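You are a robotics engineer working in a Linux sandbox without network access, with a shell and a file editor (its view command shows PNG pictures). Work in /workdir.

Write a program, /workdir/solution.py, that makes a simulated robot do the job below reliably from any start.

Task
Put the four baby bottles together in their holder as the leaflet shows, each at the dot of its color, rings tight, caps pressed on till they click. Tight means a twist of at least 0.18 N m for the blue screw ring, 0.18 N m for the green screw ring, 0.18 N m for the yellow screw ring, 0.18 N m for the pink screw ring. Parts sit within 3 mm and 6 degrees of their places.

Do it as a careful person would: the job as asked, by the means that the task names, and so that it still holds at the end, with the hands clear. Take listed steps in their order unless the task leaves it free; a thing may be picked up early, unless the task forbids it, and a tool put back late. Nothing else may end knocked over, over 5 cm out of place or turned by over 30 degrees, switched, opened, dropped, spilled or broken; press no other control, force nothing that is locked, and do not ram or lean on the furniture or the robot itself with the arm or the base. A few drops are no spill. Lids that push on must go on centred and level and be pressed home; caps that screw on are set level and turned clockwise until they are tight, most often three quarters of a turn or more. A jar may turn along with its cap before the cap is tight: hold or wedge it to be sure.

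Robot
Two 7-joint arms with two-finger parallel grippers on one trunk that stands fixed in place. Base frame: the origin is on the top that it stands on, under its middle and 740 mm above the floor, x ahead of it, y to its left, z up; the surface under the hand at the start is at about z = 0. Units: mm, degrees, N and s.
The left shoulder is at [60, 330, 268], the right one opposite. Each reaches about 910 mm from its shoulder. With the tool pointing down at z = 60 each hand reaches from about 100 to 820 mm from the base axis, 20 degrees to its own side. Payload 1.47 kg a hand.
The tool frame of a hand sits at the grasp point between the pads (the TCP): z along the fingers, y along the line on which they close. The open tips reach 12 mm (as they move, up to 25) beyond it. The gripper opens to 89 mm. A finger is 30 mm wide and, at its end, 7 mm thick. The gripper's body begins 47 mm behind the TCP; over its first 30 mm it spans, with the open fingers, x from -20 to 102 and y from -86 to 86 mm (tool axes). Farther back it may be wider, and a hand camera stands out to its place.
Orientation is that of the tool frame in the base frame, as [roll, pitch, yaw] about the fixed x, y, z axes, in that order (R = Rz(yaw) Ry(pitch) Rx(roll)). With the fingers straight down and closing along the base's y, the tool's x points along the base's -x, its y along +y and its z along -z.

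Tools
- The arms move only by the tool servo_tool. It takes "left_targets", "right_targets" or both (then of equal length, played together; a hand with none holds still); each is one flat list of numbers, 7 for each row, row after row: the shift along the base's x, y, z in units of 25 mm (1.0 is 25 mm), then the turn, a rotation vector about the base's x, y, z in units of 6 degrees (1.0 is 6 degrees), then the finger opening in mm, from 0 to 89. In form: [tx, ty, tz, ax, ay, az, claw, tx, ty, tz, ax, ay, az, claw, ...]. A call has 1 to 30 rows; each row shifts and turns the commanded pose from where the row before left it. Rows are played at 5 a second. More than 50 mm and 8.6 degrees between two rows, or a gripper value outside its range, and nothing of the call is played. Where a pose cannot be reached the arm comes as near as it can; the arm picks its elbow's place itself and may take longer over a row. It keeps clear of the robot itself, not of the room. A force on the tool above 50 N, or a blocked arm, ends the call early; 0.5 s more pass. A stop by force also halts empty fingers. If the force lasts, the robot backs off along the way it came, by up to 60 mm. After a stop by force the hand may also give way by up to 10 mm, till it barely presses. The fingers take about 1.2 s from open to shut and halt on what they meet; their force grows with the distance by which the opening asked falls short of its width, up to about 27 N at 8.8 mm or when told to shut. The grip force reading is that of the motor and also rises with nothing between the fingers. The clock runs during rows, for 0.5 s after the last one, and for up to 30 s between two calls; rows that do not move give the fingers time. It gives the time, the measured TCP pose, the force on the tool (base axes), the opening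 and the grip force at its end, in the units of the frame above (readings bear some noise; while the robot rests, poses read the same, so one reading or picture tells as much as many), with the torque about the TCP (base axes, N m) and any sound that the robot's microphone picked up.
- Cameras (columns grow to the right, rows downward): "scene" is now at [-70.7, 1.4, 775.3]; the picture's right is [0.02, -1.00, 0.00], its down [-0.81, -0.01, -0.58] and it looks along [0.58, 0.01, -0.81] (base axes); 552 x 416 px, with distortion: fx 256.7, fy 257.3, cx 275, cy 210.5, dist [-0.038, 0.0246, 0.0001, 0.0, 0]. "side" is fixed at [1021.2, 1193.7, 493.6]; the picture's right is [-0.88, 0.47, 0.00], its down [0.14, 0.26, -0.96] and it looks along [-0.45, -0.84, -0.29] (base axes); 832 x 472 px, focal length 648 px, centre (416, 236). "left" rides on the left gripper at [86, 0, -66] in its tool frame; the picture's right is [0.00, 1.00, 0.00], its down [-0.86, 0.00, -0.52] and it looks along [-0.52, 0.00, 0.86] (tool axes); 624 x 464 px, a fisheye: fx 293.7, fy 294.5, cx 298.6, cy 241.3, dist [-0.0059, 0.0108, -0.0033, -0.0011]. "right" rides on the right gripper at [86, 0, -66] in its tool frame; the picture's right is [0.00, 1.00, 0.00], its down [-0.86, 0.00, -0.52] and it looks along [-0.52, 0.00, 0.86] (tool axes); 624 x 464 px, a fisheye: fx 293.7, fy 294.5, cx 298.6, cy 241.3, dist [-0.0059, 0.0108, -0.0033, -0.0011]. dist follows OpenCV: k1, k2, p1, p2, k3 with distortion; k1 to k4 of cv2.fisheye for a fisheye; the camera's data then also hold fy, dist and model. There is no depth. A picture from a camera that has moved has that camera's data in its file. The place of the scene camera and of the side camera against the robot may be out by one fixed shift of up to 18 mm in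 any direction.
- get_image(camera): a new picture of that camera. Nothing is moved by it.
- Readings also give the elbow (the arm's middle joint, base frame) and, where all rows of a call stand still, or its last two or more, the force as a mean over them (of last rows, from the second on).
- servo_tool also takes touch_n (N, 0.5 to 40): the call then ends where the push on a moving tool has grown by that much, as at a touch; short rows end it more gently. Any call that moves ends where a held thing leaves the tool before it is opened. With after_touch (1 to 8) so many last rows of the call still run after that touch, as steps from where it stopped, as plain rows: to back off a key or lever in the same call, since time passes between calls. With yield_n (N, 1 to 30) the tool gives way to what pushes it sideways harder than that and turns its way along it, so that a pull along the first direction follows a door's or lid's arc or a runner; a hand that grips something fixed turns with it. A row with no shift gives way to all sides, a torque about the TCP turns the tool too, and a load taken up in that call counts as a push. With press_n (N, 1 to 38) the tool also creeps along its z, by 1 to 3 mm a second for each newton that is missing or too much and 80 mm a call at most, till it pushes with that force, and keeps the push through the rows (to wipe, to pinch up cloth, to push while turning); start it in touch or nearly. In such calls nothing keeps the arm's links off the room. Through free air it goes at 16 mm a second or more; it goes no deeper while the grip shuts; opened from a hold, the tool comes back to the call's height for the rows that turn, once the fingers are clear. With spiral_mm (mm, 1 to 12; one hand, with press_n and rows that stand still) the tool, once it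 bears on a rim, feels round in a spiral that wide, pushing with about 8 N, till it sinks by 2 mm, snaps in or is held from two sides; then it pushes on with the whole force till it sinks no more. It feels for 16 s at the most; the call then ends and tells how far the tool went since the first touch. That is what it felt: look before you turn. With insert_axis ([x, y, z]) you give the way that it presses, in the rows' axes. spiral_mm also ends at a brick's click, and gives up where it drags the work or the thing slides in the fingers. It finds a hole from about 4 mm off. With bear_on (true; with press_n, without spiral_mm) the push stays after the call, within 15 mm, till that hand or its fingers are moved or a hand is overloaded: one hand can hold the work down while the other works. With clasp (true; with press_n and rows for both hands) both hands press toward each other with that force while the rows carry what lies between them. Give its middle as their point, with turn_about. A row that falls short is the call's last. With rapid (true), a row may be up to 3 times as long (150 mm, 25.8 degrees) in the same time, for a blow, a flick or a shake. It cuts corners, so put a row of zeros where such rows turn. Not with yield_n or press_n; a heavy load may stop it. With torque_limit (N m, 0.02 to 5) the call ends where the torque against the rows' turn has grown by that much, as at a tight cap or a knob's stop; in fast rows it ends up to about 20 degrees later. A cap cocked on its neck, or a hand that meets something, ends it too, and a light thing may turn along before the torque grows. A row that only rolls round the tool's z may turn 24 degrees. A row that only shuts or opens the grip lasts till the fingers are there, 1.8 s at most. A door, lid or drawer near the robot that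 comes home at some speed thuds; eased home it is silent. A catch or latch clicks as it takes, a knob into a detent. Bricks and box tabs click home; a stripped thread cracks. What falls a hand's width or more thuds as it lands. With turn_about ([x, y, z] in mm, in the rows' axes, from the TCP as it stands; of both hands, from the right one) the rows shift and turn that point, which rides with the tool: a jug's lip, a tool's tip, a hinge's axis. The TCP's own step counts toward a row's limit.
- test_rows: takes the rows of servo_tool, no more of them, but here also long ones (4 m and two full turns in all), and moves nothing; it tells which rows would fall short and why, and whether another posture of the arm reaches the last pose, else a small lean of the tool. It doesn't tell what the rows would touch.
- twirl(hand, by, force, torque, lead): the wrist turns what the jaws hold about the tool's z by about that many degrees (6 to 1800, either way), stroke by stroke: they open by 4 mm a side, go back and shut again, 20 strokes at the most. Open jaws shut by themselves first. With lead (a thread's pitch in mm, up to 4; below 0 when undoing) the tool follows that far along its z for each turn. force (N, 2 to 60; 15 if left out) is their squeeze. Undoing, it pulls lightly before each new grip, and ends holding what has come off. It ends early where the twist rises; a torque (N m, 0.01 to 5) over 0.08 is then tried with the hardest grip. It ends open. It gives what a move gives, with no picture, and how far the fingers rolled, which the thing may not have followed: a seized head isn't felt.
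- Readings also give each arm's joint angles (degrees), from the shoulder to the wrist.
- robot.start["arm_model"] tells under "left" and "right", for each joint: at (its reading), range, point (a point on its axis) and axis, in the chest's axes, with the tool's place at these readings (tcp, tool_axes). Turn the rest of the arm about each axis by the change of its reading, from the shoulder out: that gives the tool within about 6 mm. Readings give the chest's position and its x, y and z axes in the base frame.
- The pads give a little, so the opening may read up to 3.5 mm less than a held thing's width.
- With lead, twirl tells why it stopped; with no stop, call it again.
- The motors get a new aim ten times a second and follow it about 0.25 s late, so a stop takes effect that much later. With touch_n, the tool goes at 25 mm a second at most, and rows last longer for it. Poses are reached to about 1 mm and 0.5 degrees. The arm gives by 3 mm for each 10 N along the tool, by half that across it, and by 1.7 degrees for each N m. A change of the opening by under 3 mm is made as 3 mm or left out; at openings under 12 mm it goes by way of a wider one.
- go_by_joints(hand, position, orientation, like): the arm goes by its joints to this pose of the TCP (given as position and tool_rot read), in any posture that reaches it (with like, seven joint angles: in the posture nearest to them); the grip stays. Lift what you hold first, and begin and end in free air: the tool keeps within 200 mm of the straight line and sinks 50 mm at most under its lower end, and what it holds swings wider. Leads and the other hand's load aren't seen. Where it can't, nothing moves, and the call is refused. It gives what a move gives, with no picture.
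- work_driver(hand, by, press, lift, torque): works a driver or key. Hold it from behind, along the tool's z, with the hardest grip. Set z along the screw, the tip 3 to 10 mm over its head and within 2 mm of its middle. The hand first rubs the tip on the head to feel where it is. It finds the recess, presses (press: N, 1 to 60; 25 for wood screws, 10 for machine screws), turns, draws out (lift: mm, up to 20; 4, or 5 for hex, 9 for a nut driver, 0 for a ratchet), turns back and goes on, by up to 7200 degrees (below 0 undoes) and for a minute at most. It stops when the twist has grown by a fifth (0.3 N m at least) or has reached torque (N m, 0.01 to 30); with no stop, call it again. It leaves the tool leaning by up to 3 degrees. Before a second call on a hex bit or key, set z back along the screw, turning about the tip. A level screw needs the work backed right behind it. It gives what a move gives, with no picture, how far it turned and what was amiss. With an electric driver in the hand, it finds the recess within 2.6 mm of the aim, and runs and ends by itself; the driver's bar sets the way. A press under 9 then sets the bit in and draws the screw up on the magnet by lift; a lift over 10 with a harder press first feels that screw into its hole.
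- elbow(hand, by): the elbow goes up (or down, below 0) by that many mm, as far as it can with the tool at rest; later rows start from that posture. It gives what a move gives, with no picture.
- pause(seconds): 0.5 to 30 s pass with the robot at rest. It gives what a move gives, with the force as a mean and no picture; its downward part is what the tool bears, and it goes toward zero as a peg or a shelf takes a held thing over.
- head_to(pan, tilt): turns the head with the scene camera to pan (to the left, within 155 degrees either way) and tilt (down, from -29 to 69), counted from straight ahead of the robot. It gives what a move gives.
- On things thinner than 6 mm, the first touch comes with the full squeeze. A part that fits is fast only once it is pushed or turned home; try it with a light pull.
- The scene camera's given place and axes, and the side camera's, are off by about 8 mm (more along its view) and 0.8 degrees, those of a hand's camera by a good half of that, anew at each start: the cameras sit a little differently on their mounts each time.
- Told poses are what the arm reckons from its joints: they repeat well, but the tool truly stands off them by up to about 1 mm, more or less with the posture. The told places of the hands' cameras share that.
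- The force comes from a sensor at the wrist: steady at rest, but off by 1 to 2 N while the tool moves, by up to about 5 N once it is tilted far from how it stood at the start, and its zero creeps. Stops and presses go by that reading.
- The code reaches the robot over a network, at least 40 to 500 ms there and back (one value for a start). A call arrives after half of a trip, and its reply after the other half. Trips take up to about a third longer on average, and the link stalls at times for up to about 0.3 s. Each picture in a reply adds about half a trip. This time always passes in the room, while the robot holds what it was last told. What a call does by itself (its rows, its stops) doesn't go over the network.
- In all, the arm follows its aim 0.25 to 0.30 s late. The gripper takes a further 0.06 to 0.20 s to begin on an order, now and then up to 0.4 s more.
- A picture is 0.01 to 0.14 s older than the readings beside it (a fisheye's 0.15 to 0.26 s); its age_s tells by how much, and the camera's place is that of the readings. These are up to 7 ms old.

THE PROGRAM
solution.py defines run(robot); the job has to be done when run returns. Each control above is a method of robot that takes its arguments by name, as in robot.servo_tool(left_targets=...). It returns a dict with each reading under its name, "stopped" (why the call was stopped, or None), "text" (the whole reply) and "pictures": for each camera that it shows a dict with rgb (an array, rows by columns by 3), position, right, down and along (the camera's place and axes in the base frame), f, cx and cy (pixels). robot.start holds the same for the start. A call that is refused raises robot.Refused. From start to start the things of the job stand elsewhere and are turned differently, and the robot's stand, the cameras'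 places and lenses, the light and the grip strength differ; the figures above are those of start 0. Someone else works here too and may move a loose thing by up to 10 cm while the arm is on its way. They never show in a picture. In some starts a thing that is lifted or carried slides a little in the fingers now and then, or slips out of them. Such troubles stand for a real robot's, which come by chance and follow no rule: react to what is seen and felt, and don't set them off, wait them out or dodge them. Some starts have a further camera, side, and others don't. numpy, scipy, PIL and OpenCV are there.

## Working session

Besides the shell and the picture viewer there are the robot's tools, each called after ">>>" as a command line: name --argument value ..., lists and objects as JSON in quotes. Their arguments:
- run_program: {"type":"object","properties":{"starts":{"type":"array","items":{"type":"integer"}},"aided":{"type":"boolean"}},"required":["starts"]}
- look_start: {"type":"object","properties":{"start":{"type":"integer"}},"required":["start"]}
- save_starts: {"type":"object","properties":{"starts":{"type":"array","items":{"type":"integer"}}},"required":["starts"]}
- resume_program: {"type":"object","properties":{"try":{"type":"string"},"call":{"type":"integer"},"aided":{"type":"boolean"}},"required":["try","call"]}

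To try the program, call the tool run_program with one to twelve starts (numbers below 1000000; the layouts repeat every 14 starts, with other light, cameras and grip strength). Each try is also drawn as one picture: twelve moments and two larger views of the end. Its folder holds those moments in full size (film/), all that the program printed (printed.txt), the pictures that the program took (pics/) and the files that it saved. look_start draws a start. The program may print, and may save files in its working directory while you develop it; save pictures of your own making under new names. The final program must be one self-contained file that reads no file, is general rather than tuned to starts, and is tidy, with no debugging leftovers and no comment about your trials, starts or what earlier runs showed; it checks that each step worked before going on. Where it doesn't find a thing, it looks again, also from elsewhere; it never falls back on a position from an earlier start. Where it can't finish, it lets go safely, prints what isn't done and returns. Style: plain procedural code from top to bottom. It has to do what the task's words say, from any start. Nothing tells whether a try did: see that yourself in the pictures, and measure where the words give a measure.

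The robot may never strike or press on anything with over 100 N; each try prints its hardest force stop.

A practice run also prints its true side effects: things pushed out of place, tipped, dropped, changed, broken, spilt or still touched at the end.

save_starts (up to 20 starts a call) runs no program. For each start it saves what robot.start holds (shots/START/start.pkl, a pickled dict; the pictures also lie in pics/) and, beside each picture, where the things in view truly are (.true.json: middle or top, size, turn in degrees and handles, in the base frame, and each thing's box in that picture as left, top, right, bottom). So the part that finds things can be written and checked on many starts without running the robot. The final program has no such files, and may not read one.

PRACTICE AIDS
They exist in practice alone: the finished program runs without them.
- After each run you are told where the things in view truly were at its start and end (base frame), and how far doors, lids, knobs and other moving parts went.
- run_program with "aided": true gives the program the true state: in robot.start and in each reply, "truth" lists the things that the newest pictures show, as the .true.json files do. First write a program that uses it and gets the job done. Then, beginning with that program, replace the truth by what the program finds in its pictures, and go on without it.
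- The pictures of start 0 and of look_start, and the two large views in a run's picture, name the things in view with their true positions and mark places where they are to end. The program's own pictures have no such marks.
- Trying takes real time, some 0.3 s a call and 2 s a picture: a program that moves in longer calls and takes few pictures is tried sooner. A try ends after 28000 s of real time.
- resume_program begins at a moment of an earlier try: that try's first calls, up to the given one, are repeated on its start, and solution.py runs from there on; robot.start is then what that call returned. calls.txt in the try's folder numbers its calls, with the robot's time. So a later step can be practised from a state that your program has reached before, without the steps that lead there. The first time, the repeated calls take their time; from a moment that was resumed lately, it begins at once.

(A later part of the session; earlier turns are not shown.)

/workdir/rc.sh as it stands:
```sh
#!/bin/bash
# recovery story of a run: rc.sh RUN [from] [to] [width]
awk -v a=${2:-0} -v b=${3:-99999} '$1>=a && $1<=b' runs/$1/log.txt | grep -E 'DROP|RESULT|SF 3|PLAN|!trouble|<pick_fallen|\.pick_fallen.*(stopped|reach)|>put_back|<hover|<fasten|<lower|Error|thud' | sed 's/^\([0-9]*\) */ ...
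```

>>> run_program --starts '[180,181,182,183,184,187]' --aided true

```text
start 180: the program ran to its end; ended at 831 s after 438 calls; force stops 0; side effects: baby bottle blue on the floor; baby vent pink on the floor; picture: runs/036_start180/film.png
truly, at the start (base frame, mm): bottle holder middle [367.0, -18.0, 16.0], turned 98.0 degrees; blue baby bottle middle [447.0, -297.0, 60.0], turned 92.0 degrees; vent tube middle [543.0, -401.0, 52.0], turned 92.0 degrees; rubber nipple middle [546.0, 226.0, 28.0], turned 90.0 degrees; green baby bottle middle [365.0, -348.0, 60.0], turned 92.0 degrees; vent tube middle [541.0, -345.0, 52.0], turned 92.0 degrees; rubber nipple middle [546.0, 310.0, 28.0], turned 90.0 degrees; yellow baby bottle middle [361.0, -256.0, 60.0], turned 92.0 degrees; vent tube middle [539.0, -289.0, 52.0], turned 92.0 degrees; rubber nipple middle [546.0, 394.0, 28.0], turned 90.0 degrees; pink baby bottle middle [451.0, -389.0, 60.0], turned 92.0 degrees; vent tube middle [536.0, -233.0, 52.0], turned 92.0 degrees; rubber nipple middle [546.0, 478.0, 28.0], turned 90.0 degrees; blue screw ring middle [462.0, 394.0, 19.0], turned 90.0 degrees; blue bottle cap middle [376.0, 310.0, 33.0], turned 90.0 degrees; green screw ring middle [462.0, 226.0, 19.0], turned 90.0 degrees
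truly, at the end (base frame, mm): bottle holder middle [367.0, -18.0, 16.0], turned 98.0 degrees; blue baby bottle middle [1601.0, 206.0, -713.0], turned 124.0 degrees; vent tube middle [543.0, -400.0, 52.0], turned 93.0 degrees; rubber nipple middle [545.0, 226.0, 28.0], turned 81.0 degrees; green baby bottle middle [364.0, -348.0, 60.0], turned 93.0 degrees; vent tube middle [540.0, -344.0, 52.0], turned 93.0 degrees; rubber nipple middle [546.0, 310.0, 28.0], turned 90.0 degrees; yellow baby bottle middle [360.0, -256.0, 60.0], turned 93.0 degrees; vent tube middle [343.0, 108.0, 79.0], turned 59.0 degrees; rubber nipple middle [546.0, 394.0, 28.0], turned 90.0 degrees; pink baby bottle middle [343.0, 108.0, 60.0], turned -87.0 degrees; vent tube middle [759.0, -260.0, -701.0], turned -99.0 degrees; rubber nipple middle [546.0, 478.0, 28.0], turned 90.0 degrees; blue screw ring middle [462.0, 394.0, 19.0], turned 87.0 degrees; blue bottle cap middle [378.0, 311.0, 33.0], turned -95.0 degrees; green screw ring middle [462.0, 226.0, 19.0], turned 90.0 degrees
not done: the pink bottle, from its nipple on
not done: the yellow bottle, from its bottle on
not done: the green bottle, from its bottle on
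not done: the blue bottle, from its bottle on

start 181: the program ran to its end; ended at 1418 s after 589 calls; force stops 0; side effects: baby bottle pink on the floor; picture: runs/036_start181/film.png
truly, at the start (base frame, mm): bottle holder middle [403.0, -16.0, 16.0], turned 78.0 degrees; blue baby bottle middle [450.0, -308.0, 60.0], turned 92.0 degrees; vent tube middle [546.0, -413.0, 52.0], turned 92.0 degrees; rubber nipple middle [546.0, 226.0, 28.0], turned 90.0 degrees; green baby bottle middle [368.0, -359.0, 60.0], turned 92.0 degrees; vent tube middle [544.0, -357.0, 52.0], turned 92.0 degrees; rubber nipple middle [546.0, 310.0, 28.0], turned 90.0 degrees; yellow baby bottle middle [365.0, -267.0, 60.0], turned 92.0 degrees; vent tube middle [542.0, -301.0, 52.0], turned 92.0 degrees; rubber nipple middle [546.0, 394.0, 28.0], turned 90.0 degrees; pink baby bottle middle [453.0, -400.0, 60.0], turned 92.0 degrees; vent tube middle [540.0, -245.0, 52.0], turned 92.0 degrees; rubber nipple middle [546.0, 478.0, 28.0], turned 90.0 degrees; blue screw ring middle [462.0, 394.0, 19.0], turned 90.0 degrees; blue bottle cap middle [376.0, 310.0, 33.0], turned 90.0 degrees; green screw ring middle [462.0, 226.0, 19.0], turned 90.0 degrees
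truly, at the end (base frame, mm): bottle holder middle [405.0, -41.0, 16.0], turned 84.0 degrees; blue baby bottle middle [385.0, -168.0, 60.0], turned -57.0 degrees; vent tube middle [546.0, -412.0, 52.0], turned 92.0 degrees; rubber nipple middle [384.0, -81.0, 21.0], turned -49.0 degrees; green baby bottle middle [368.0, -359.0, 60.0], turned 92.0 degrees; vent tube middle [385.0, -168.0, 79.0], turned 46.0 degrees; rubber nipple middle [546.0, 310.0, 28.0], turned 90.0 degrees; yellow baby bottle middle [364.0, -267.0, 60.0], turned 92.0 degrees; vent tube middle [455.0, -249.0, 20.0], turned 124.0 degrees; rubber nipple middle [546.0, 394.0, 28.0], turned 90.0 degrees; pink baby bottle middle [1189.0, 181.0, -713.0], turned -54.0 degrees; vent tube middle [540.0, -244.0, 52.0], turned 92.0 degrees; rubber nipple middle [546.0, 478.0, 28.0], turned 90.0 degrees; blue screw ring middle [450.0, 277.0, 30.0], turned -174.0 degrees; blue bottle cap middle [375.0, 309.0, 33.0], turned -22.0 degrees; green screw ring middle [462.0, 226.0, 19.0], turned 90.0 degrees
not done: the pink bottle, from its bottle on
not done: the yellow bottle, from its bottle on
not done: the green bottle, from its bottle on
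not done: the blue bottle, from its nipple on

start 182: the program ran to its end; ended at 1085 s after 493 calls; force stops 0; side effects: baby bottle blue on the floor; picture: runs/036_start182/film.png
truly, at the start (base frame, mm): bottle holder middle [452.0, -4.0, 16.0], turned 97.0 degrees; blue baby bottle middle [469.0, -305.0, 60.0], turned 91.0 degrees; vent tube middle [562.0, -411.0, 52.0], turned 91.0 degrees; rubber nipple middle [546.0, 226.0, 28.0], turned 90.0 degrees; green baby bottle middle [385.0, -354.0, 60.0], turned 91.0 degrees; vent tube middle [561.0, -355.0, 52.0], turned 91.0 degrees; rubber nipple middle [546.0, 310.0, 28.0], turned 90.0 degrees; yellow baby bottle middle [384.0, -262.0, 60.0], turned 91.0 degrees; vent tube middle [561.0, -299.0, 52.0], turned 91.0 degrees; rubber nipple middle [546.0, 394.0, 28.0], turned 90.0 degrees; pink baby bottle middle [470.0, -397.0, 60.0], turned 91.0 degrees; vent tube middle [560.0, -243.0, 52.0], turned 91.0 degrees; rubber nipple middle [546.0, 478.0, 28.0], turned 90.0 degrees; blue screw ring middle [462.0, 394.0, 19.0], turned 90.0 degrees; blue bottle cap middle [376.0, 310.0, 33.0], turned 90.0 degrees; green screw ring middle [462.0, 226.0, 19.0], turned 90.0 degrees
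truly, at the end (base frame, mm): bottle holder middle [452.0, -4.0, 16.0], turned 97.0 degrees; blue baby bottle middle [1527.0, -319.0, -713.0], turned 178.0 degrees; vent tube middle [562.0, -411.0, 52.0], turned 91.0 degrees; rubber nipple middle [543.0, 222.0, 28.0], turned 128.0 degrees; green baby bottle middle [386.0, -353.0, 60.0], turned 91.0 degrees; vent tube middle [562.0, -355.0, 52.0], turned 91.0 degrees; rubber nipple middle [543.0, 306.0, 28.0], turned 89.0 degrees; yellow baby bottle middle [384.0, -261.0, 60.0], turned 91.0 degrees; vent tube middle [561.0, -299.0, 52.0], turned 91.0 degrees; rubber nipple middle [544.0, 390.0, 28.0], turned 89.0 degrees; pink baby bottle middle [431.0, 122.0, 60.0], turned 0.0 degrees; vent tube middle [431.0, 122.0, 79.0], turned -95.0 degrees; rubber nipple middle [545.0, 474.0, 28.0], turned 89.0 degrees; blue screw ring middle [460.0, 391.0, 19.0], turned -78.0 degrees; blue bottle cap middle [376.0, 310.0, 33.0], turned -20.0 degrees; green screw ring middle [458.0, 223.0, 19.0], turned 89.0 degrees
not done: the pink bottle, from its nipple on
not done: the yellow bottle, from its bottle on
not done: the green bottle, from its bottle on
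not done: the blue bottle, from its bottle on

start 183: the program ran to its end; ended at 1793 s after 848 calls; force stops 1, the hardest at 51 N; side effects: none; picture: runs/036_start183/film.png
truly, at the start (base frame, mm): bottle holder middle [417.0, -18.0, 16.0], turned 91.0 degrees; blue baby bottle middle [471.0, -303.0, 60.0], turned 90.0 degrees; vent tube middle [564.0, -411.0, 52.0], turned 90.0 degrees; rubber nipple middle [546.0, 226.0, 28.0], turned 90.0 degrees; green baby bottle middle [388.0, -352.0, 60.0], turned 90.0 degrees; vent tube middle [564.0, -355.0, 52.0], turned 90.0 degrees; rubber nipple middle [546.0, 310.0, 28.0], turned 90.0 degrees; yellow baby bottle middle [387.0, -260.0, 60.0], turned 90.0 degrees; vent tube middle [563.0, -299.0, 52.0], turned 90.0 degrees; rubber nipple middle [546.0, 394.0, 28.0], turned 90.0 degrees; pink baby bottle middle [472.0, -395.0, 60.0], turned 90.0 degrees; vent tube middle [563.0, -243.0, 52.0], turned 90.0 degrees; rubber nipple middle [546.0, 478.0, 28.0], turned 90.0 degrees; blue screw ring middle [462.0, 394.0, 19.0], turned 90.0 degrees; blue bottle cap middle [376.0, 310.0, 33.0], turned 90.0 degrees; green screw ring middle [462.0, 226.0, 19.0], turned 90.0 degrees
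truly, at the end (base frame, mm): bottle holder middle [418.0, -18.0, 16.0], turned 91.0 degrees; blue baby bottle middle [414.0, -146.0, 60.0], turned 11.0 degrees; vent tube middle [566.0, -410.0, 52.0], turned 90.0 degrees; rubber nipple middle [532.0, 213.0, 28.0], turned -27.0 degrees; green baby bottle middle [390.0, -351.0, 60.0], turned 90.0 degrees; vent tube middle [566.0, -354.0, 52.0], turned 90.0 degrees; rubber nipple middle [546.0, 310.0, 28.0], turned 90.0 degrees; yellow baby bottle middle [390.0, -259.0, 60.0], turned 90.0 degrees; vent tube middle [407.0, 109.0, 79.0], turned 169.0 degrees; rubber nipple middle [546.0, 394.0, 28.0], turned 90.0 degrees; pink baby bottle middle [407.0, 109.0, 60.0], turned -170.0 degrees; vent tube middle [603.0, -14.0, 12.0], turned -67.0 degrees; rubber nipple middle [546.0, 478.0, 28.0], turned 90.0 degrees; blue screw ring middle [523.0, -17.0, 9.0], turned -180.0 degrees; blue bottle cap middle [377.0, 310.0, 33.0], turned -174.0 degrees; green screw ring middle [462.0, 226.0, 19.0], turned 90.0 degrees
stopped: the right hand did not get to [ 417. -460.  320.]: stopped in row 22 (right hand): the arm was blocked (forearm on something outside); the commanded pose is now the measured one
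not done: the pink bottle, from its nipple on
not done: the yellow bottle, from its bottle on
not done: the green bottle, from its bottle on
not done: the blue bottle, from its tube on

start 184: the program ran to its end; ended at 1324 s after 635 calls; force stops 0; side effects: baby vent yellow on the floor; picture: runs/036_start184/film.png
truly, at the start (base frame, mm): bottle holder middle [404.0, -15.0, 16.0], turned 83.0 degrees; blue baby bottle middle [457.0, -307.0, 60.0], turned 91.0 degrees; vent tube middle [551.0, -413.0, 52.0], turned 91.0 degrees; rubber nipple middle [546.0, 226.0, 28.0], turned 90.0 degrees; green baby bottle middle [374.0, -357.0, 60.0], turned 91.0 degrees; vent tube middle [550.0, -357.0, 52.0], turned 91.0 degrees; rubber nipple middle [546.0, 310.0, 28.0], turned 90.0 degrees; yellow baby bottle middle [372.0, -265.0, 60.0], turned 91.0 degrees; vent tube middle [549.0, -301.0, 52.0], turned 91.0 degrees; rubber nipple middle [546.0, 394.0, 28.0], turned 90.0 degrees; pink baby bottle middle [459.0, -399.0, 60.0], turned 91.0 degrees; vent tube middle [547.0, -246.0, 52.0], turned 91.0 degrees; rubber nipple middle [546.0, 478.0, 28.0], turned 90.0 degrees; blue screw ring middle [462.0, 394.0, 19.0], turned 90.0 degrees; blue bottle cap middle [376.0, 310.0, 33.0], turned 90.0 degrees; green screw ring middle [462.0, 226.0, 19.0], turned 90.0 degrees
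truly, at the end (base frame, mm): bottle holder middle [404.0, -15.0, 16.0], turned 83.0 degrees; blue baby bottle middle [382.0, -141.0, 60.0], turned 124.0 degrees; vent tube middle [413.0, 112.0, 79.0], turned 46.0 degrees; rubber nipple middle [402.0, -100.0, 50.0], turned 89.0 degrees; green baby bottle middle [372.0, -358.0, 60.0], turned 91.0 degrees; vent tube middle [382.0, -141.0, 79.0], turned 44.0 degrees; rubber nipple middle [549.0, 226.0, 28.0], turned 91.0 degrees; yellow baby bottle middle [372.0, -266.0, 60.0], turned 91.0 degrees; vent tube middle [943.0, 184.0, -728.0], turned 17.0 degrees; rubber nipple middle [548.0, 395.0, 28.0], turned 90.0 degrees; pink baby bottle middle [413.0, 112.0, 60.0], turned 134.0 degrees; vent tube middle [403.0, -356.0, 22.0], turned -7.0 degrees; rubber nipple middle [548.0, 479.0, 28.0], turned 90.0 degrees; blue screw ring middle [402.0, 301.0, 19.0], turned 178.0 degrees; blue bottle cap middle [508.0, -27.0, 23.0], turned -151.0 degrees; green screw ring middle [465.0, 227.0, 19.0], turned 90.0 degrees
not done: the pink bottle, from its nipple on
not done: the yellow bottle, from its bottle on
not done: the green bottle, from its bottle on
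not done: the blue bottle, from its nipple on

start 187: the program ran to its end; ended at 1454 s after 726 calls; force stops 0; side effects: baby ring blue on the floor; picture: runs/036_start187/film.png
truly, at the start (base frame, mm): bottle holder middle [198.0, -252.0, 16.0], turned 90.0 degrees; blue baby bottle middle [223.0, -549.0, 60.0], turned 86.0 degrees; vent tube middle [307.0, -663.0, 52.0], turned 86.0 degrees; rubber nipple middle [296.0, -24.0, 28.0], turned 90.0 degrees; green baby bottle middle [136.0, -591.0, 60.0], turned 86.0 degrees; vent tube middle [311.0, -607.0, 52.0], turned 86.0 degrees; rubber nipple middle [296.0, 60.0, 28.0], turned 90.0 degrees; yellow baby bottle middle [142.0, -499.0, 60.0], turned 86.0 degrees; vent tube middle [315.0, -551.0, 52.0], turned 86.0 degrees; rubber nipple middle [296.0, 144.0, 28.0], turned 90.0 degrees; pink baby bottle middle [217.0, -640.0, 60.0], turned 86.0 degrees; vent tube middle [319.0, -495.0, 52.0], turned 86.0 degrees; rubber nipple middle [296.0, 228.0, 28.0], turned 90.0 degrees; blue screw ring middle [212.0, 144.0, 19.0], turned 90.0 degrees; blue bottle cap middle [126.0, 60.0, 33.0], turned 90.0 degrees; green screw ring middle [212.0, -24.0, 19.0], turned 90.0 degrees
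truly, at the end (base frame, mm): bottle holder middle [198.0, -252.0, 16.0], turned 90.0 degrees; blue baby bottle middle [191.0, -379.0, 60.0], turned -141.0 degrees; vent tube middle [192.0, -124.0, 79.0], turned 46.0 degrees; rubber nipple middle [296.0, -24.0, 28.0], turned 90.0 degrees; green baby bottle middle [136.0, -591.0, 60.0], turned 86.0 degrees; vent tube middle [311.0, -607.0, 52.0], turned 86.0 degrees; rubber nipple middle [296.0, 60.0, 28.0], turned 90.0 degrees; yellow baby bottle middle [138.0, -499.0, 60.0], turned 86.0 degrees; vent tube middle [191.0, -206.0, 49.0], turned -20.0 degrees; rubber nipple middle [296.0, 144.0, 28.0], turned 90.0 degrees; pink baby bottle middle [192.0, -124.0, 60.0], turned -136.0 degrees; vent tube middle [192.0, -379.0, 79.0], turned 73.0 degrees; rubber nipple middle [296.0, 228.0, 28.0], turned 90.0 degrees; blue screw ring middle [805.0, -778.0, -713.0], turned -26.0 degrees; blue bottle cap middle [306.0, -251.0, 23.0], turned -55.0 degrees; green screw ring middle [212.0, -24.0, 19.0], turned 90.0 degrees
not done: the pink bottle, from its nipple on
not done: the yellow bottle, from its bottle on
not done: the green bottle, from its bottle on
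not done: the blue bottle, from its nipple on
```

```bash
cd /workdir && sed -i 's/pick_fallen\.\*(stopped|reach)/(pick_fallen|turn_over).*(stopped|reach)|>turn_over/' rc.sh && for s in 180 181 182; do echo "=== $s"; ./rc.sh 036_start$s 0 99999 150; done
```

```text
=== 180
61 <hover [446,-295,10]
73 DROP bottle blue [412,-220,200]
73 !trouble dropped on purpose
75 <fasten False
82 SF 3 bottle true ()
96 SF 3 bottle 0.47 [458,351,30] t100 0.40 [380,291,34] t80 true ()
138 !trouble the bottle was not found
148 SF 3 bottle true ()
162 SF 3 bottle 0.37 [467,379,27] t92 0.37 [452,380,28] t94 true ()
201 SF 3 bottle 0.49 [375,335,28] t95 0.44 [379,287,38] t100 true ()
213 !trouble the bottle was not found
213 RESULT bottle blue the bottle was not found
220 <hover [449,-388,10]
234 DROP bottle pink [367,-8,200]
234 !trouble dropped on purpose
236 <fasten False
243 SF 3 bottle 1.01 [304,-60,27] t90 0.72 [305,-59,29] t86 true (([306,-61,27] 90))
243 PLAN [302,-80,51] z [1,4,-8] x [1,-8,-4] needed 65.00 clear 2.24 n 0
268 <pick_fallen 65.13
268 >put_back ()
297 SF 3 bottle 0.99 [472,-2,51] t0 0.38 [450,-9,34] t89 true (([472,-3,50] 0))
304 <hover [471,-2,0]
321 <lower 0.00
326 <fasten True
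326 RESULT bottle pink None
334 <hover [535,-232,13]
346 DROP tube pink [477,-127,238]
346 !trouble dropped on purpose
349 <fasten False
356 SF 3 tube 0.97 [442,-137,17] t84 0.57 [413,-153,29] t102 true (([443,-137,17] 85))
356 PLAN [477,-166,32] z [-2,2,-9] x [7,-5,-4] needed 60.00 clear 4.24 n 4
383 !trouble the tube slipped out
385 .swing [458,-173,199] [-179,-0,-43] F [0,0,-0] g 88.30 0.00  heard: thud
390 SF 3 tube 0.55 [434,-172,22] t64 0.55 [400,-113,27] t100 true ()
411 SF 3 tube 0.57 [379,-23,29] t96 0.53 [368,54,23] t96 true ()
428 SF 3 tube 0.62 [340,114,76] t13 0.57 [393,150,19] t68 true ()
447 SF 3 tube 0.96 [537,-292,52] t7 0.95 [534,-344,53] t10 true (([539,-288,52] 0))
455 <hover [537,-287,13]
474 <lower 0.30
492 <fasten True
492 RESULT tube pink None
503 <hover [546,225,10]
516 DROP nipple blue [473,67,199]
516 !trouble dropped on purpose
524 SF 3 nipple 0.98 [484,28,17] t2 0.46 [494,41,25] t41 true (([483,29,18] 0))
532 <hover [484,29,0]
539 >put_back ()
556 RESULT nipple None
562 <hover [463,394,10]
572 DROP ring blue [459,365,200]
572 !trouble dropped on purpose
579 SF 3 ring 0.90 [459,382,21] t6 0.76 [459,383,18] t150 true (([458,382,19] 0))
587 <hover [459,382,10]
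594 >put_back ()
609 RESULT ring None
616 <hover [376,310,10]
628 DROP cap blue [377,111,204]
628 !trouble dropped on purpose
636 SF 3 cap true ()
647 SF 3 cap 0.98 [604,245,26] t174 0.75 [607,245,42] t20 true (([601,245,25] 168))
647 PLAN [604,245,31] z [-1,0,-10] x [10,-0,-1] needed 180.00 clear 5.63 n 18
668 <pick_fallen 179.80
668 >turn_over (179.80)
701 >put_back ()
729 SF 3 cap 0.73 [470,-4,25] t7 0.54 [470,-4,25] t91 true (([471,-4,23] 0))
744 SF 3 cap 0.71 [465,404,32] t33 0.66 [466,391,36] t14 true ()
798 <hover [470,-3,0]
805 >put_back ()
822 RESULT cap None
=== 181
79 <hover [449,-308,10]
93 DROP bottle blue [414,-236,200]
93 !trouble dropped on purpose
96 <fasten False
106 SF 3 bottle true ()
124 SF 3 bottle 0.44 [463,400,59] t12 0.41 [462,377,27] t91 true ()
143 SF 3 bottle 1.18 [550,-174,26] t91 0.72 [549,-174,27] t89 true (([550,-174,27] 90))
143 PLAN [556,-169,26] z [-3,-3,-8] x [6,5,-5] needed 60.00 clear 2.21 n 6
169 <pick_fallen 60.17
169 >put_back ()
200 SF 3 bottle 1.16 [506,-39,50] t1 0.38 [490,-57,32] t90 true (([507,-39,50] 0))
210 <hover [506,-39,0]
231 <lower 0.10
237 <fasten True
237 RESULT bottle blue None
246 <hover [452,-400,10]
262 DROP bottle pink [430,-10,200]
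262 !trouble dropped on purpose
264 .swing [394,116,200] [180,0,-12] F [0,-0,-0] g 65.30 0.00  heard: thud, thud
264 <fasten False
274 SF 3 bottle true ()
293 SF 3 bottle 0.34 [472,328,55] t11 0.33 [470,280,54] t3 true ()
306 SF 3 bottle 0.57 [375,365,26] t90 0.42 [375,421,26] t91 true ()
338 SF 3 bottle 0.59 [374,365,26] t90 0.41 [456,296,44] t84 true ()
370 !trouble the bottle was not found
385 SF 3 bottle true ()
404 SF 3 bottle 0.40 [459,295,30] t91 0.33 [468,287,52] t7 true ()
417 SF 3 bottle 0.56 [375,365,26] t90 0.43 [372,405,27] t91 true ()
450 SF 3 bottle 0.39 [461,312,59] t5 0.35 [457,292,36] t87 true ()
463 SF 3 bottle 0.59 [374,366,26] t90 0.38 [375,401,30] t95 true ()
495 !trouble the bottle was not found
495 RESULT bottle pink the bottle was not found
506 <hover [542,-300,13]
521 DROP tube blue [456,-219,238]
521 !trouble dropped on purpose
524 <fasten False
534 SF 3 tube 0.66 [424,-228,25] t101 0.55 [457,-239,23] t97 true ()
560 SF 3 tube 0.53 [422,-4,12] t77 0.53 [415,6,17] t76 true ()
576 SF 3 tube 0.76 [223,167,17] t85 0.58 [200,157,24] t96 true ()
599 SF 3 tube 0.63 [416,82,21] t84 0.58 [418,133,17] t81 true ()
621 SF 3 tube 1.16 [543,-357,52] t1 1.10 [545,-414,51] t3 true (([544,-356,52] 0))
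630 <hover [543,-356,13]
654 <lower 0.10
678 <fasten True
678 RESULT tube blue None
690 <hover [545,224,10]
705 DROP nipple blue [409,-61,200]
705 !trouble dropped on purpose
721 SF 3 nipple 0.98 [381,-51,22] t115 0.61 [408,-62,38] t54 true (([382,-51,21] 115))
721 PLAN [380,-43,49] z [2,-3,-8] x [-8,3,-4] needed 90.00 clear -1.73 n 0
741 .pick_fallen [381,-42,50] [-164,24,159] F [0,0,-0] g 54.70 0.10 TOUCH 
749 !trouble the nipple slipped out
762 SF 3 nipple 0.90 [382,-58,22] t115 0.64 [388,-65,29] t41 true (([382,-58,21] 115))
762 PLAN [387,-52,51] z [0,-3,-9] x [-9,3,-1] needed 105.00 clear 2.20 n 0
790 !trouble the nipple slipped out
803 SF 3 nipple 0.94 [379,-68,22] t114 0.64 [387,-72,31] t43 true (([379,-68,21] 115))
803 PLAN [376,-59,48] z [3,-3,-8] x [-9,0,-4] needed 90.00 clear 0.40 n 0
832 !trouble the nipple slipped out
832 RESULT nipple gave up
847 <hover [461,392,10]
862 DROP ring blue [383,-98,200]
862 !trouble dropped on purpose
878 SF 3 ring 0.32 [344,-172,28] t80 0.28 [408,-145,33] t86 true ()
899 SF 3 ring 0.59 [371,310,30] t117 0.57 [377,309,34] t36 true ()
929 SF 3 ring 1.00 [300,-202,10] t0 0.66 [302,-202,21] t160 true (([300,-202,9] 0))
948 <hover [300,-202,0]
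956 >put_back ()
984 RESULT ring None
1001 <hover [375,309,10]
1017 DROP cap blue [383,-166,204]
1017 !trouble dropped on purpose
1033 SF 3 cap 0.49 [415,-155,33] t89 0.26 [390,-208,38] t144 true ()
1055 SF 3 cap 0.71 [448,274,23] t173 0.67 [450,275,38] t10 true ()
1084 SF 3 cap 1.13 [315,-57,27] t140 0.63 [306,-52,25] t149 true (([316,-57,26] 141))
1091 PLAN [312,-57,31] z [5,0,-8] x [8,0,5] needed 170.00 clear 2.90 n 0
1109 !trouble MISS cap
1126 SF 3 cap 1.13 [315,-57,27] t140 0.64 [306,-52,25] t144 true (([316,-57,26] 141))
1134 PLAN [307,-58,42] z [4,0,-9] x [-9,-0,-4] needed 195.00 clear 13.90 n 0
1152 !trouble MISS cap
1173 SF 3 cap 1.12 [315,-57,27] t140 0.64 [306,-52,26] t145 true (([316,-57,26] 141))
1180 PLAN [312,-56,37] z [0,-1,-9] x [9,3,-0] needed 140.00 clear 7.03 n 0
1204 <pick_fallen 140.08
1204 >turn_over (140.08)
1240 >put_back ()
1279 SF 3 cap 0.76 [510,-49,24] t5 0.54 [510,-49,25] t93 true (([510,-49,23] 0))
1299 SF 3 cap 0.71 [448,273,24] t173 0.66 [445,277,27] t6 true ()
1318 SF 3 cap 0.35 [415,-201,30] t96 0.27 [404,-190,29] t115 true ()
1377 <hover [510,-49,0]
1386 >put_back ()
1406 RESULT cap None
=== 182
71 <hover [468,-303,10]
84 DROP bottle blue [463,-188,200]
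84 !trouble dropped on purpose
86 <fasten False
94 SF 3 bottle 0.18 [485,-144,34] t83 0.14 [477,-147,27] t93 true ()
111 SF 3 bottle 0.38 [466,402,58] t14 0.30 [467,360,53] t6 true ()
124 SF 3 bottle 0.48 [374,336,26] t90 0.38 [362,310,28] t95 true ()
172 !trouble the bottle was not found
184 SF 3 bottle 0.11 [496,-159,57] t78 0.11 [490,-161,52] t82 true ()
201 SF 3 bottle 0.44 [465,401,60] t13 0.32 [465,378,60] t20 true ()
246 SF 3 bottle 0.46 [375,282,29] t98 0.38 [457,358,38] t89 true ()
259 !trouble the bottle was not found
259 RESULT bottle blue the bottle was not found
268 <hover [470,-395,10]
283 DROP bottle pink [433,92,200]
283 !trouble dropped on purpose
285 <fasten False
300 SF 3 bottle 0.94 [434,76,82] t0 0.54 [436,103,66] t92 true (([435,77,82] 0))
300 PLAN [434,76,90] z [0,-0,-10] x [8,-5,0] needed 0.00 clear 36.10 n 8
322 <pick_fallen -0.10
322 >put_back ()
347 SF 3 bottle 1.09 [556,8,49] t1 0.35 [534,-2,39] t91 true (([557,9,50] 0))
354 <hover [556,8,0]
375 <lower 0.30
380 <fasten True
380 RESULT bottle pink None
393 <hover [560,-242,13]
408 DROP tube pink [441,93,237]
408 !trouble dropped on purpose
410 <fasten False
425 SF 3 tube 0.61 [504,25,18] t84 0.55 [461,65,16] t83 true ()
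446 SF 3 tube 1.17 [534,21,12] t76 0.65 [520,18,17] t88 true (([534,22,12] 77))
446 PLAN [574,26,27] z [-2,-0,-9] x [9,1,-2] needed 60.00 clear 2.13 n 0
475 <pick_fallen 60.00
503 <lower 7.88
529 <fasten True
529 RESULT tube pink None
535 <hover [545,225,10]
549 DROP nipple blue [463,-131,200]
549 !trouble dropped on purpose
563 SF 3 nipple 0.86 [392,-140,11] t114 0.50 [387,-132,23] t24 true (([392,-141,11] 115))
563 PLAN [386,-130,41] z [0,-0,-9] x [3,-9,1] needed 120.00 clear 1.86 n 2
589 <pick_fallen 119.97
589 >put_back ()
620 SF 3 nipple 0.94 [555,40,12] t114 0.49 [558,36,24] t30 true (([555,40,11] 115))
627 PLAN [554,43,30] z [0,-5,-8] x [-0,8,-5] needed 80.00 clear 3.20 n 0
654 <pick_fallen 79.95
654 >put_back ()
686 SF 3 nipple 1.12 [557,8,17] t2 0.50 [553,-4,25] t41 true (([558,9,18] 0))
694 <hover [557,8,0]
703 >put_back ()
722 RESULT nipple None
729 <hover [461,393,10]
741 DROP ring blue [461,364,200]
741 !trouble dropped on purpose
750 SF 3 ring 0.94 [461,354,30] t23 0.69 [460,354,26] t147 true (([462,355,29] 23))
750 PLAN [461,354,40] z [0,0,-10] x [0,10,0] needed 25.00 clear 4.46 n 32
772 <pick_fallen 24.96
772 >put_back ()
802 SF 3 ring 1.05 [556,7,10] t1 0.66 [557,5,24] t158 true (([557,8,9] 0))
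810 <hover [556,7,0]
818 >put_back ()
837 RESULT ring None
844 <hover [375,309,10]
857 DROP cap blue [409,132,205]
857 !trouble dropped on purpose
866 SF 3 cap 1.03 [352,169,27] t140 0.75 [359,159,42] t39 true (([353,170,26] 141))
866 PLAN [354,167,31] z [-1,-0,-9] x [-3,9,0] needed 140.00 clear 3.02 n 10
892 <pick_fallen 139.97
892 >turn_over (139.97)
930 >put_back ()
969 SF 3 cap 0.74 [556,9,24] t5 0.56 [557,8,25] t91 true (([558,9,23] 0))
984 SF 3 cap 0.68 [460,385,35] t20 0.67 [459,396,34] t18 true ()
1029 SF 3 cap true ()
1054 <hover [557,8,0]
1062 >put_back ()
1082 RESULT cap None
```

```bash
cd /workdir && for s in 183 184 187; do echo "=== $s"; ./rc.sh 036_start$s 0 99999 130 | grep -v "dropped on purpose\|SF 3 [a-z]* true\|SF 3 [a-z]* 0\.[0-5]\|put_back\|<fasten False"; done
```

```text
=== 183
62 <hover [471,-302,10]
74 DROP bottle blue [423,-172,199]
104 SF 3 bottle 1.17 [472,-289,37] t88 0.79 [472,-288,40] t93 true (([472,-290,37] 90))
104 PLAN [473,-293,58] z [1,-1,-9] x [3,-9,2] needed 100.00 clear 2.96 n 20
128 <pick_fallen 99.82
160 SF 3 bottle 1.00 [512,42,26] t90 0.62 [514,2,35] t89 true (([513,42,27] 90))
160 PLAN [512,50,26] z [0,-5,-8] x [-0,8,-5] needed 60.00 clear 2.20 n 1
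184 <pick_fallen 60.00
219 SF 3 bottle 1.09 [522,-15,50] t0 0.39 [515,2,46] t78 true (([523,-16,50] 0))
230 <hover [522,-15,0]
246 <lower 15.90
246 !trouble the bottle met something 16 mm over its place
256 <lower -0.20
261 <fasten True
261 RESULT bottle blue None
268 <hover [471,-395,10]
282 DROP bottle pink [408,108,200]
297 SF 3 bottle 1.06 [347,123,26] t90 0.68 [348,123,29] t89 true (([348,124,27] 90))
297 PLAN [347,138,52] z [0,-2,-9] x [-0,9,-2] needed 75.00 clear 1.84 n 6
319 <pick_fallen 75.00
352 SF 3 bottle 1.07 [519,-15,49] t0 0.37 [528,-37,38] t90 true (([520,-16,50] 0))
360 <hover [519,-15,0]
378 <lower -0.10
382 <fasten True
382 RESULT bottle pink None
391 <hover [563,-298,13]
403 DROP tube blue [526,-260,237]
413 SF 3 tube 1.16 [513,-273,22] t76 0.92 [566,-236,51] t11 true (([513,-274,22] 77))
413 PLAN [488,-312,57] z [1,2,-9] x [-5,-8,-2] needed 60.00 clear 2.87 n 11
442 !trouble MISS tube
451 SF 3 tube 1.33 [519,-267,21] t77 1.09 [569,-241,51] t5 true (([519,-267,22] 77))
451 PLAN [514,-312,53] z [1,2,-9] x [0,-9,-2] needed 60.00 clear 2.80 n 12
476 <pick_fallen 59.98
506 <lower 18.73
506 !trouble the tube met something 19 mm over its place
535 SF 3 tube 0.96 [522,-15,40] t8 0.45 [500,-7,14] t73 true (([524,-20,39] 1))
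544 <hover [523,-8,13]
548 !trouble the fingers did not get round the tube
558 SF 3 tube 1.02 [521,-16,40] t6 0.50 [504,-56,17] t67 true (([524,-20,39] 1))
558 PLAN [524,-19,79] z [-0,0,-10] x [5,-8,-0] needed 5.00 clear 45.86 n 0
581 <pick_fallen 4.94
605 <lower 12.18
605 !trouble the tube met something 12 mm over its place
628 <lower 12.08
628 !trouble the tube met something 12 mm over its place
658 SF 3 tube 1.17 [523,-6,11] t76 0.58 [558,5,17] t79 true (([523,-7,12] 77))
658 PLAN [528,-48,29] z [-0,2,-9] x [1,-9,-2] needed 60.00 clear 3.51 n 0
686 <pick_fallen 60.02
711 <lower 13.62
711 !trouble the tube met something 14 mm over its place
742 SF 3 tube 1.17 [523,-24,12] t77 0.62 [559,-28,14] t79 true (([523,-25,12] 77))
742 PLAN [523,16,29] z [-0,-2,-9] x [-0,9,-2] needed 60.00 clear 2.50 n 0
766 <pick_fallen 60.17
792 <lower 13.64
792 !trouble the tube met something 14 mm over its place
812 RESULT tube blue the tube met something 14 mm over its place
820 <hover [566,-241,13]
832 DROP tube pink [530,-160,238]
844 SF 3 tube 0.82 [606,-214,23] t97 0.67 [576,-218,19] t84 true (([611,-221,12] 77))
844 PLAN [627,-257,31] z [-2,4,-8] x [3,-7,-5] needed 65.00 clear 3.26 n 2
872 <pick_fallen 64.97
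903 SF 3 tube 1.14 [568,-83,12] t76 1.01 [509,-64,12] t76 true (([568,-84,12] 77))
903 PLAN [607,-70,31] z [-2,-1,-9] x [9,2,-2] needed 60.00 clear 4.28 n 0
928 <pick_fallen 59.86
954 <lower 7.45
980 <fasten True
980 RESULT tube pink None
992 !trouble the right hand did not get to [ 417. -460.  320.]: the arm was blocked (forearm on something outside); the commanded 
1003 <hover [545,225,10]
1014 DROP nipple blue [527,172,200]
1022 SF 3 nipple 0.82 [529,109,13] t115 0.79 [459,228,21] t145 true (([529,109,11] 115))
1037 SF 3 nipple 0.74 [545,463,26] t50 0.72 [548,312,27] t13 true (([546,478,28] 0))
1054 !trouble the right hand did not get to [ 543. -539.  260.]: the force on the tool passed its limit at 51 N (the readings are 
1075 SF 3 nipple 0.96 [528,109,13] t114 0.61 [526,100,25] t37 true (([529,109,11] 115))
1075 PLAN [527,112,31] z [0,-5,-8] x [-0,8,-5] needed 80.00 clear 2.22 n 5
1098 <pick_fallen 80.22
1135 SF 3 nipple 1.07 [523,-15,18] t3 0.59 [486,-63,14] t114 true (([524,-16,18] 0))
1144 <hover [524,-15,0]
1147 !trouble the fingers did not get round the nipple
1156 SF 3 nipple 1.11 [524,-15,17] t1 0.58 [495,-73,17] t108 true (([524,-16,18] 0))
1156 PLAN [524,-15,27] z [-0,0,-10] x [8,4,-0] needed 0.00 clear 3.93 n 0
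1175 .pick_fallen [524,-16,33] [-178,0,29] F [0,-0,1] g 54.30 0.60 TOUCH 
1180 <pick_fallen -0.08
1206 SF 3 nipple 1.09 [524,-14,17] t1 0.59 [486,-64,13] t114 true (([524,-15,18] 0))
1215 <hover [524,-14,0]
1235 RESULT nipple None
1248 <hover [462,393,10]
1261 DROP ring blue [417,-114,200]
1310 SF 3 ring 1.12 [329,37,10] t178 0.78 [328,39,21] t34 true (([329,37,9] 180))
1316 PLAN [330,37,27] z [-0,-0,-10] x [10,0,-0] needed 180.00 clear 3.23 n 0
1338 <pick_fallen 180.03
1338 >turn_over (180.03)
1401 SF 3 ring 1.05 [524,-17,10] t5 0.66 [525,-13,23] t155 true (([524,-17,9] 0))
1410 <hover [524,-16,0]
1412 !trouble the fingers did not get round the ring
1421 SF 3 ring 1.07 [524,-16,11] t1 0.68 [525,-17,23] t172 true (([524,-17,9] 0))
1421 PLAN [524,-16,27] z [0,-0,-10] x [7,6,-0] needed 0.00 clear 2.60 n 0
1444 <pick_fallen -0.09
1470 SF 3 ring 1.11 [524,-14,10] t2 0.67 [526,-15,24] t166 true (([524,-15,9] 0))
1480 <hover [524,-14,0]
1482 !trouble the fingers did not get round the ring
1491 SF 3 ring 1.09 [524,-14,10] t0 0.66 [524,-13,22] t172 true (([524,-15,9] 0))
1491 PLAN [524,-14,26] z [-0,-0,-10] x [8,5,-0] needed 0.00 clear 2.75 n 0
1509 .pick_fallen [525,-14,29] [-180,0,29] F [-0,-0,1] g 66.80 0.00 TOUCH 
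1514 <pick_fallen -0.28
1541 SF 3 ring 1.07 [524,-14,10] t3 0.68 [524,-13,23] t172 true (([524,-15,9] 0))
1551 <hover [524,-14,0]
1553 !trouble the fingers did not get round the ring
1556 RESULT ring gave up
1567 <hover [376,309,10]
1580 DROP cap blue [407,-59,205]
1593 SF 3 cap 0.64 [486,-49,29] t90 0.58 [493,-60,37] t35 true (([501,-54,26] 154))
1611 SF 3 cap 0.87 [500,-53,26] t154 0.76 [525,-12,34] t1 true (([501,-54,26] 154))
1618 PLAN [498,-56,36] z [1,1,-9] x [4,8,2] needed 165.00 clear 2.46 n 3
1640 <pick_fallen 165.44
1640 >turn_over (165.44)
1701 SF 3 cap 0.83 [518,-28,33] t30 0.65 [518,-29,32] t127 true (([518,-29,33] 29))
1701 PLAN [519,-26,28] z [0,0,-10] x [4,8,0] needed -25.00 clear 4.80 n 0
1724 <pick_fallen -24.79
1749 SF 3 cap 0.83 [523,-16,35] t2 0.69 [524,-15,22] t177 true (([523,-16,37] 0))
1759 <hover [522,-15,10]
1785 RESULT cap None
1792 !trouble the right hand did not get to [ 417. -460.  320.]: the arm was blocked (forearm on something outside); the commanded
=== 184
70 <hover [455,-308,10]
84 DROP bottle blue [392,-166,200]
130 SF 3 bottle 1.14 [273,-152,26] t89 0.77 [273,-153,26] t90 true (([273,-152,27] 90))
138 PLAN [272,-159,29] z [-0,-4,-8] x [0,8,-4] needed 60.00 clear 2.73 n 3
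155 !trouble MISS bottle
171 SF 3 bottle 1.14 [271,-152,26] t90 0.78 [271,-153,26] t90 true (([272,-152,27] 90))
179 PLAN [272,-144,38] z [-0,-0,-10] x [0,10,-0] needed 90.00 clear 12.26 n 2
195 .pick_fallen [272,-144,59] [-179,0,86] F [-0,0,-0] g 68.30 0.00 TOUCH 
197 !trouble MISS bottle
213 SF 3 bottle 1.14 [271,-152,27] t89 0.81 [272,-152,26] t90 true (([272,-152,27] 90))
221 PLAN [272,-144,27] z [-0,-5,-8] x [-0,-8,5] needed -55.00 clear 2.41 n 2
239 !trouble MISS bottle
260 SF 3 bottle 1.17 [271,-152,27] t90 0.83 [271,-152,26] t90 true (([272,-152,27] 90))
268 PLAN [272,-129,49] z [-0,-5,-8] x [0,8,-5] needed 55.00 clear 14.65 n 2
286 .pick_fallen [273,-128,51] [-180,34,86] F [-0,0,-0] g 68.30 0.00 TOUCH 
292 <pick_fallen 54.80
319 SF 3 bottle 1.00 [508,-28,51] t0 0.37 [491,-44,32] t92 true (([508,-27,50] 0))
326 <hover [508,-28,0]
346 <lower -0.20
351 <fasten True
351 RESULT bottle blue None
362 <hover [460,-335,10]
376 DROP bottle pink [420,21,200]
423 SF 3 bottle 1.15 [587,-190,28] t91 0.76 [588,-190,26] t91 true (([588,-190,27] 90))
423 PLAN [583,-185,46] z [5,-0,-8] x [-6,-6,-4] needed 65.00 clear 2.13 n 6
452 <pick_fallen 65.21
488 SF 3 bottle 0.99 [509,-25,51] t0 0.34 [500,-31,37] t95 true (([510,-25,50] 0))
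496 <hover [508,-26,0]
514 <lower 0.10
521 <fasten True
521 RESULT bottle pink None
530 <hover [547,-248,13]
543 DROP tube blue [406,-158,237]
609 SF 3 tube 1.13 [547,-357,53] t5 1.09 [542,-306,52] t9 true (([549,-360,52] 0))
617 <hover [548,-360,13]
637 <lower -0.10
658 <fasten True
658 RESULT tube blue None
666 <hover [548,-304,13]
680 DROP tube pink [484,-111,238]
749 SF 3 tube 1.11 [548,-416,53] t2 0.53 [547,-473,18] t81 true (([550,-416,52] 0))
757 <hover [549,-416,13]
778 <lower 0.00
798 <fasten True
798 RESULT tube pink None
810 <hover [544,224,10]
824 DROP nipple blue [405,-88,199]
858 SF 3 nipple 0.81 [545,393,28] t1 0.68 [560,328,24] t94 true (([546,394,28] 0))
877 !trouble the right hand did not get to [ 394. -543.  200.]: the arm was blocked (forearm on something outside); the commanded 
906 SF 3 nipple 0.65 [560,-289,22] t83 0.60 [560,-321,21] t84 true ()
928 SF 3 nipple 0.83 [545,310,28] t2 0.59 [545,380,25] t40 true (([546,310,28] 0))
938 <hover [545,309,10]
962 RESULT nipple None
969 <hover [461,392,10]
982 DROP ring blue [434,215,199]
990 SF 3 ring 0.90 [427,202,30] t24 0.70 [427,204,23] t156 true (([428,203,29] 23))
990 PLAN [430,200,45] z [-2,1,-9] x [-9,-2,2] needed 35.00 clear 2.09 n 15
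1018 <pick_fallen 34.97
1052 SF 3 ring 1.09 [508,-28,11] t1 0.64 [510,-27,23] t167 true (([508,-27,9] 0))
1065 <hover [508,-27,0]
1094 RESULT ring None
1109 <hover [374,309,10]
1111 !trouble the fingers did not get round the cap
1124 <hover [376,310,10]
1137 DROP cap blue [379,140,205]
1145 SF 3 cap 0.98 [346,158,28] t140 0.69 [341,151,24] t158 true (([347,159,26] 141))
1145 PLAN [345,155,34] z [1,-0,-9] x [-0,10,-0] needed 140.00 clear 3.40 n 11
1170 <pick_fallen 140.01
1170 >turn_over (140.01)
1235 SF 3 cap 0.71 [508,-28,25] t5 0.53 [508,-28,25] t90 true (([508,-27,23] 0))
1253 SF 3 cap 0.68 [404,304,33] t20 0.50 [393,303,25] t132 true ()
1321 !trouble the cap was not found
1321 RESULT cap gave up
=== 187
73 <hover [221,-549,10]
85 DROP bottle blue [211,-494,200]
113 SF 3 bottle 0.99 [212,-490,60] t1 0.49 [192,-472,29] t99 true (([212,-490,60] 0))
133 <hover [211,-488,10]
136 !trouble the fingers did not get round the bottle
154 SF 3 bottle 0.97 [213,-491,61] t0 0.45 [193,-472,30] t101 true (([212,-490,60] 0))
154 PLAN [213,-491,69] z [0,-0,-10] x [7,-6,0] needed 0.00 clear 3.73 n 15
170 !trouble the right hand did not get to [ 214. -491.  220.]: out of reach
185 SF 3 bottle 0.95 [213,-490,61] t1 0.43 [198,-466,29] t98 true (([212,-490,60] 0))
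206 <hover [213,-489,10]
226 <lower 0.20
231 <fasten True
231 RESULT bottle blue None
245 <hover [215,-641,10]
257 DROP bottle pink [209,-497,200]
291 SF 3 bottle 0.80 [303,-420,26] t91 0.49 [303,-421,29] t87 true (([303,-420,27] 90))
350 PLAN [306,-412,26] z [-1,-4,-8] x [2,8,-5] needed 60.00 clear 2.00 n 6
374 <pick_fallen 60.22
407 SF 3 bottle 0.97 [305,-253,49] t1 0.44 [294,-253,26] t91 true (([302,-253,50] 0))
421 <hover [302,-254,0]
439 <lower 0.40
444 <fasten True
444 RESULT bottle pink None
453 <hover [318,-496,13]
466 DROP tube blue [190,-380,238]
492 <fasten True
492 RESULT tube blue None
507 <hover [314,-551,13]
521 DROP tube pink [239,-296,237]
600 SF 3 tube 0.70 [305,-665,54] t5 0.48 [298,-653,26] t98 true (([307,-663,52] 0))
614 SF 3 tube 0.79 [310,-663,54] t5 0.75 [306,-609,52] t9 true (([307,-663,52] 0))
648 SF 3 tube 0.62 [258,-92,24] t88 0.48 [325,-27,31] t95 true ()
695 !trouble the left hand did not get to [ 171. -197.  200.]: out of reach
712 SF 3 tube 0.70 [251,-95,12] t75 0.60 [220,-99,20] t72 true ()
724 SF 3 tube 0.66 [249,-96,17] t78 0.56 [198,-128,77] t11 true ()
739 !trouble the right hand did not get to [135. 270. 200.]: out of reach
811 <hover [307,-664,13]
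834 <lower 0.10
852 <fasten True
852 RESULT tube pink None
860 <hover [295,143,10]
871 DROP nipple blue [289,114,200]
880 SF 3 nipple 0.74 [295,114,30] t2 0.71 [215,142,33] t33 true (([295,114,28] 0))
1009 SF 3 nipple 0.69 [442,84,15] t105 0.62 [436,132,20] t106 true ()
1067 SF 3 nipple 0.84 [294,113,29] t2 0.76 [296,59,29] t3 true (([295,114,28] 0))
1081 <hover [294,113,10]
1105 RESULT nipple None
1114 <hover [211,143,10]
1127 DROP ring blue [202,-146,200]
1242 !trouble the ring was not found
1242 RESULT ring gave up
1259 <hover [125,60,10]
1272 DROP cap blue [143,-56,204]
1288 SF 3 cap 0.93 [132,-83,24] t176 0.66 [129,-80,36] t4 true (([131,-82,23] 180))
1296 PLAN [132,-82,29] z [0,-0,-10] x [-7,6,-0] needed 180.00 clear 3.17 n 9
1319 .pick_fallen [132,-82,31] [-178,3,136] F [0,-0,1] g 66.00 0.00 TOUCH 
1324 <pick_fallen 179.86
1324 >turn_over (179.86)
1386 SF 3 cap 0.69 [308,-249,25] t4 0.50 [309,-250,24] t158 true (([306,-251,23] 0))
1451 !trouble the cap was not found
1451 RESULT cap gave up
```

```bash
cd /workdir && ls runs | cut -c1-3 | uniq -c | tr '\n' ' '; for r in runs/0[23]*; do [ -f $r/log.txt ] && awk -v r=$(basename $r) '/>mount/{j=$3" "$4} /TRUE|look /{last=$0} /^[0-9]+ +>/{f=$2} /!trouble.*slipped/{print r,$1,j,f}' $r/log.txt; done | head -70; grep -h "left the tool\|held thing" runs/033*/log.txt | cut -c1-250 | head
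```

```text
      1 002       1 004       1 005       1 006       1 007       1 008       1 009       1 010       1 011       1 012       1 013       1 014       1 015       1 016       2 017       1 018       1 019       1 020       1 021       1 022       1 023       3 024       1 025       1 026       6 027       1 028       1 029      10 030       6 031       1 032      12 033       6 035       6 036 027_start140 635 (nipple green) >pick
027_start142 519 (nipple yellow) >pick
030_start142 145 (bottle green) >pick
031_start164 291 (tube blue) >pick
031_start165 70 (bottle blue) >set_on
031_start165 297 (tube blue) >pick
031_start166 192 (tube blue) >pick
033_start170 318 (tube yellow) >set_on
033_start172 386 (tube yellow) >pick
033_start176 436 (nipple pink) >lower
033_start176 458 (nipple green) >pick
035_start161 1184 (tube blue) >lower
035_start165 626 (tube pink) >set_on
035_start165 1731 (nipple blue) >pick
035_start165 1958 (ring blue) >put_back
035_start166 1238 (nipple blue) >pick_fallen
036_start180 383 (tube pink) >pick_fallen
036_start181 749 (nipple blue) >pick_fallen
036_start181 790 (nipple blue) >pick_fallen
036_start181 832 (nipple blue) >pick_fallen
1398     .fingers [264.1,-12.6,39.1] [179.8,0.0,0.9] F [1.7,0.0,0.3] Mz 0.05 g 19.00 3.20 stopped in row 2 (left hand): the held thing left the tool 
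389     .fingers [542.8,224.6,38.8] [-179.8,0.1,-0.8] F [-0.3,0.7,-0.2] Mz 0.03 g 22.00 2.70 stopped in row 2 (left hand): the held thing left the tool 
419     .fingers [541.9,308.9,39.1] [-179.9,0.0,0.5] F [-0.4,0.4,0.8] Mz 0.03 g 19.20 2.90 stopped in row 2 (left hand): the held thing left the tool 
829      .fingers [449.7,-50.5,144.7] [178.9,-0.1,35.5] F [1.0,-0.7,1.1] Mz 0.02 g 34.40 28.00 stopped in row 2 (left hand): the held thing left the tool 
363   .mount [168.7,11.1,183.7] [179.4,3.0,165.6] F [2.7,0.2,1.6] Mz 0.02 g 29.20 0.00 stopped in row 1 (left hand): the held thing left the tool 
428    .pick [544.3,307.6,174.0] [179.8,-0.4,-0.4] F [0.3,-0.2,0.6] Mz 0.02 g 26.40 14.90 stopped in row 8 (left hand): the held thing left the tool 
508     .fingers [545.4,477.1,39.7] [179.9,-0.1,0.8] F [0.4,-0.6,0.9] Mz 0.01 g 20.40 2.80 stopped in row 2 (left hand): the held thing left the tool 
476     .fingers [545.8,478.4,39.4] [-180.0,-0.2,-1.2] F [-0.5,0.4,0.6] Mz 0.01 g 19.30 1.50 stopped in row 2 (left hand): the held thing left the tool 
```

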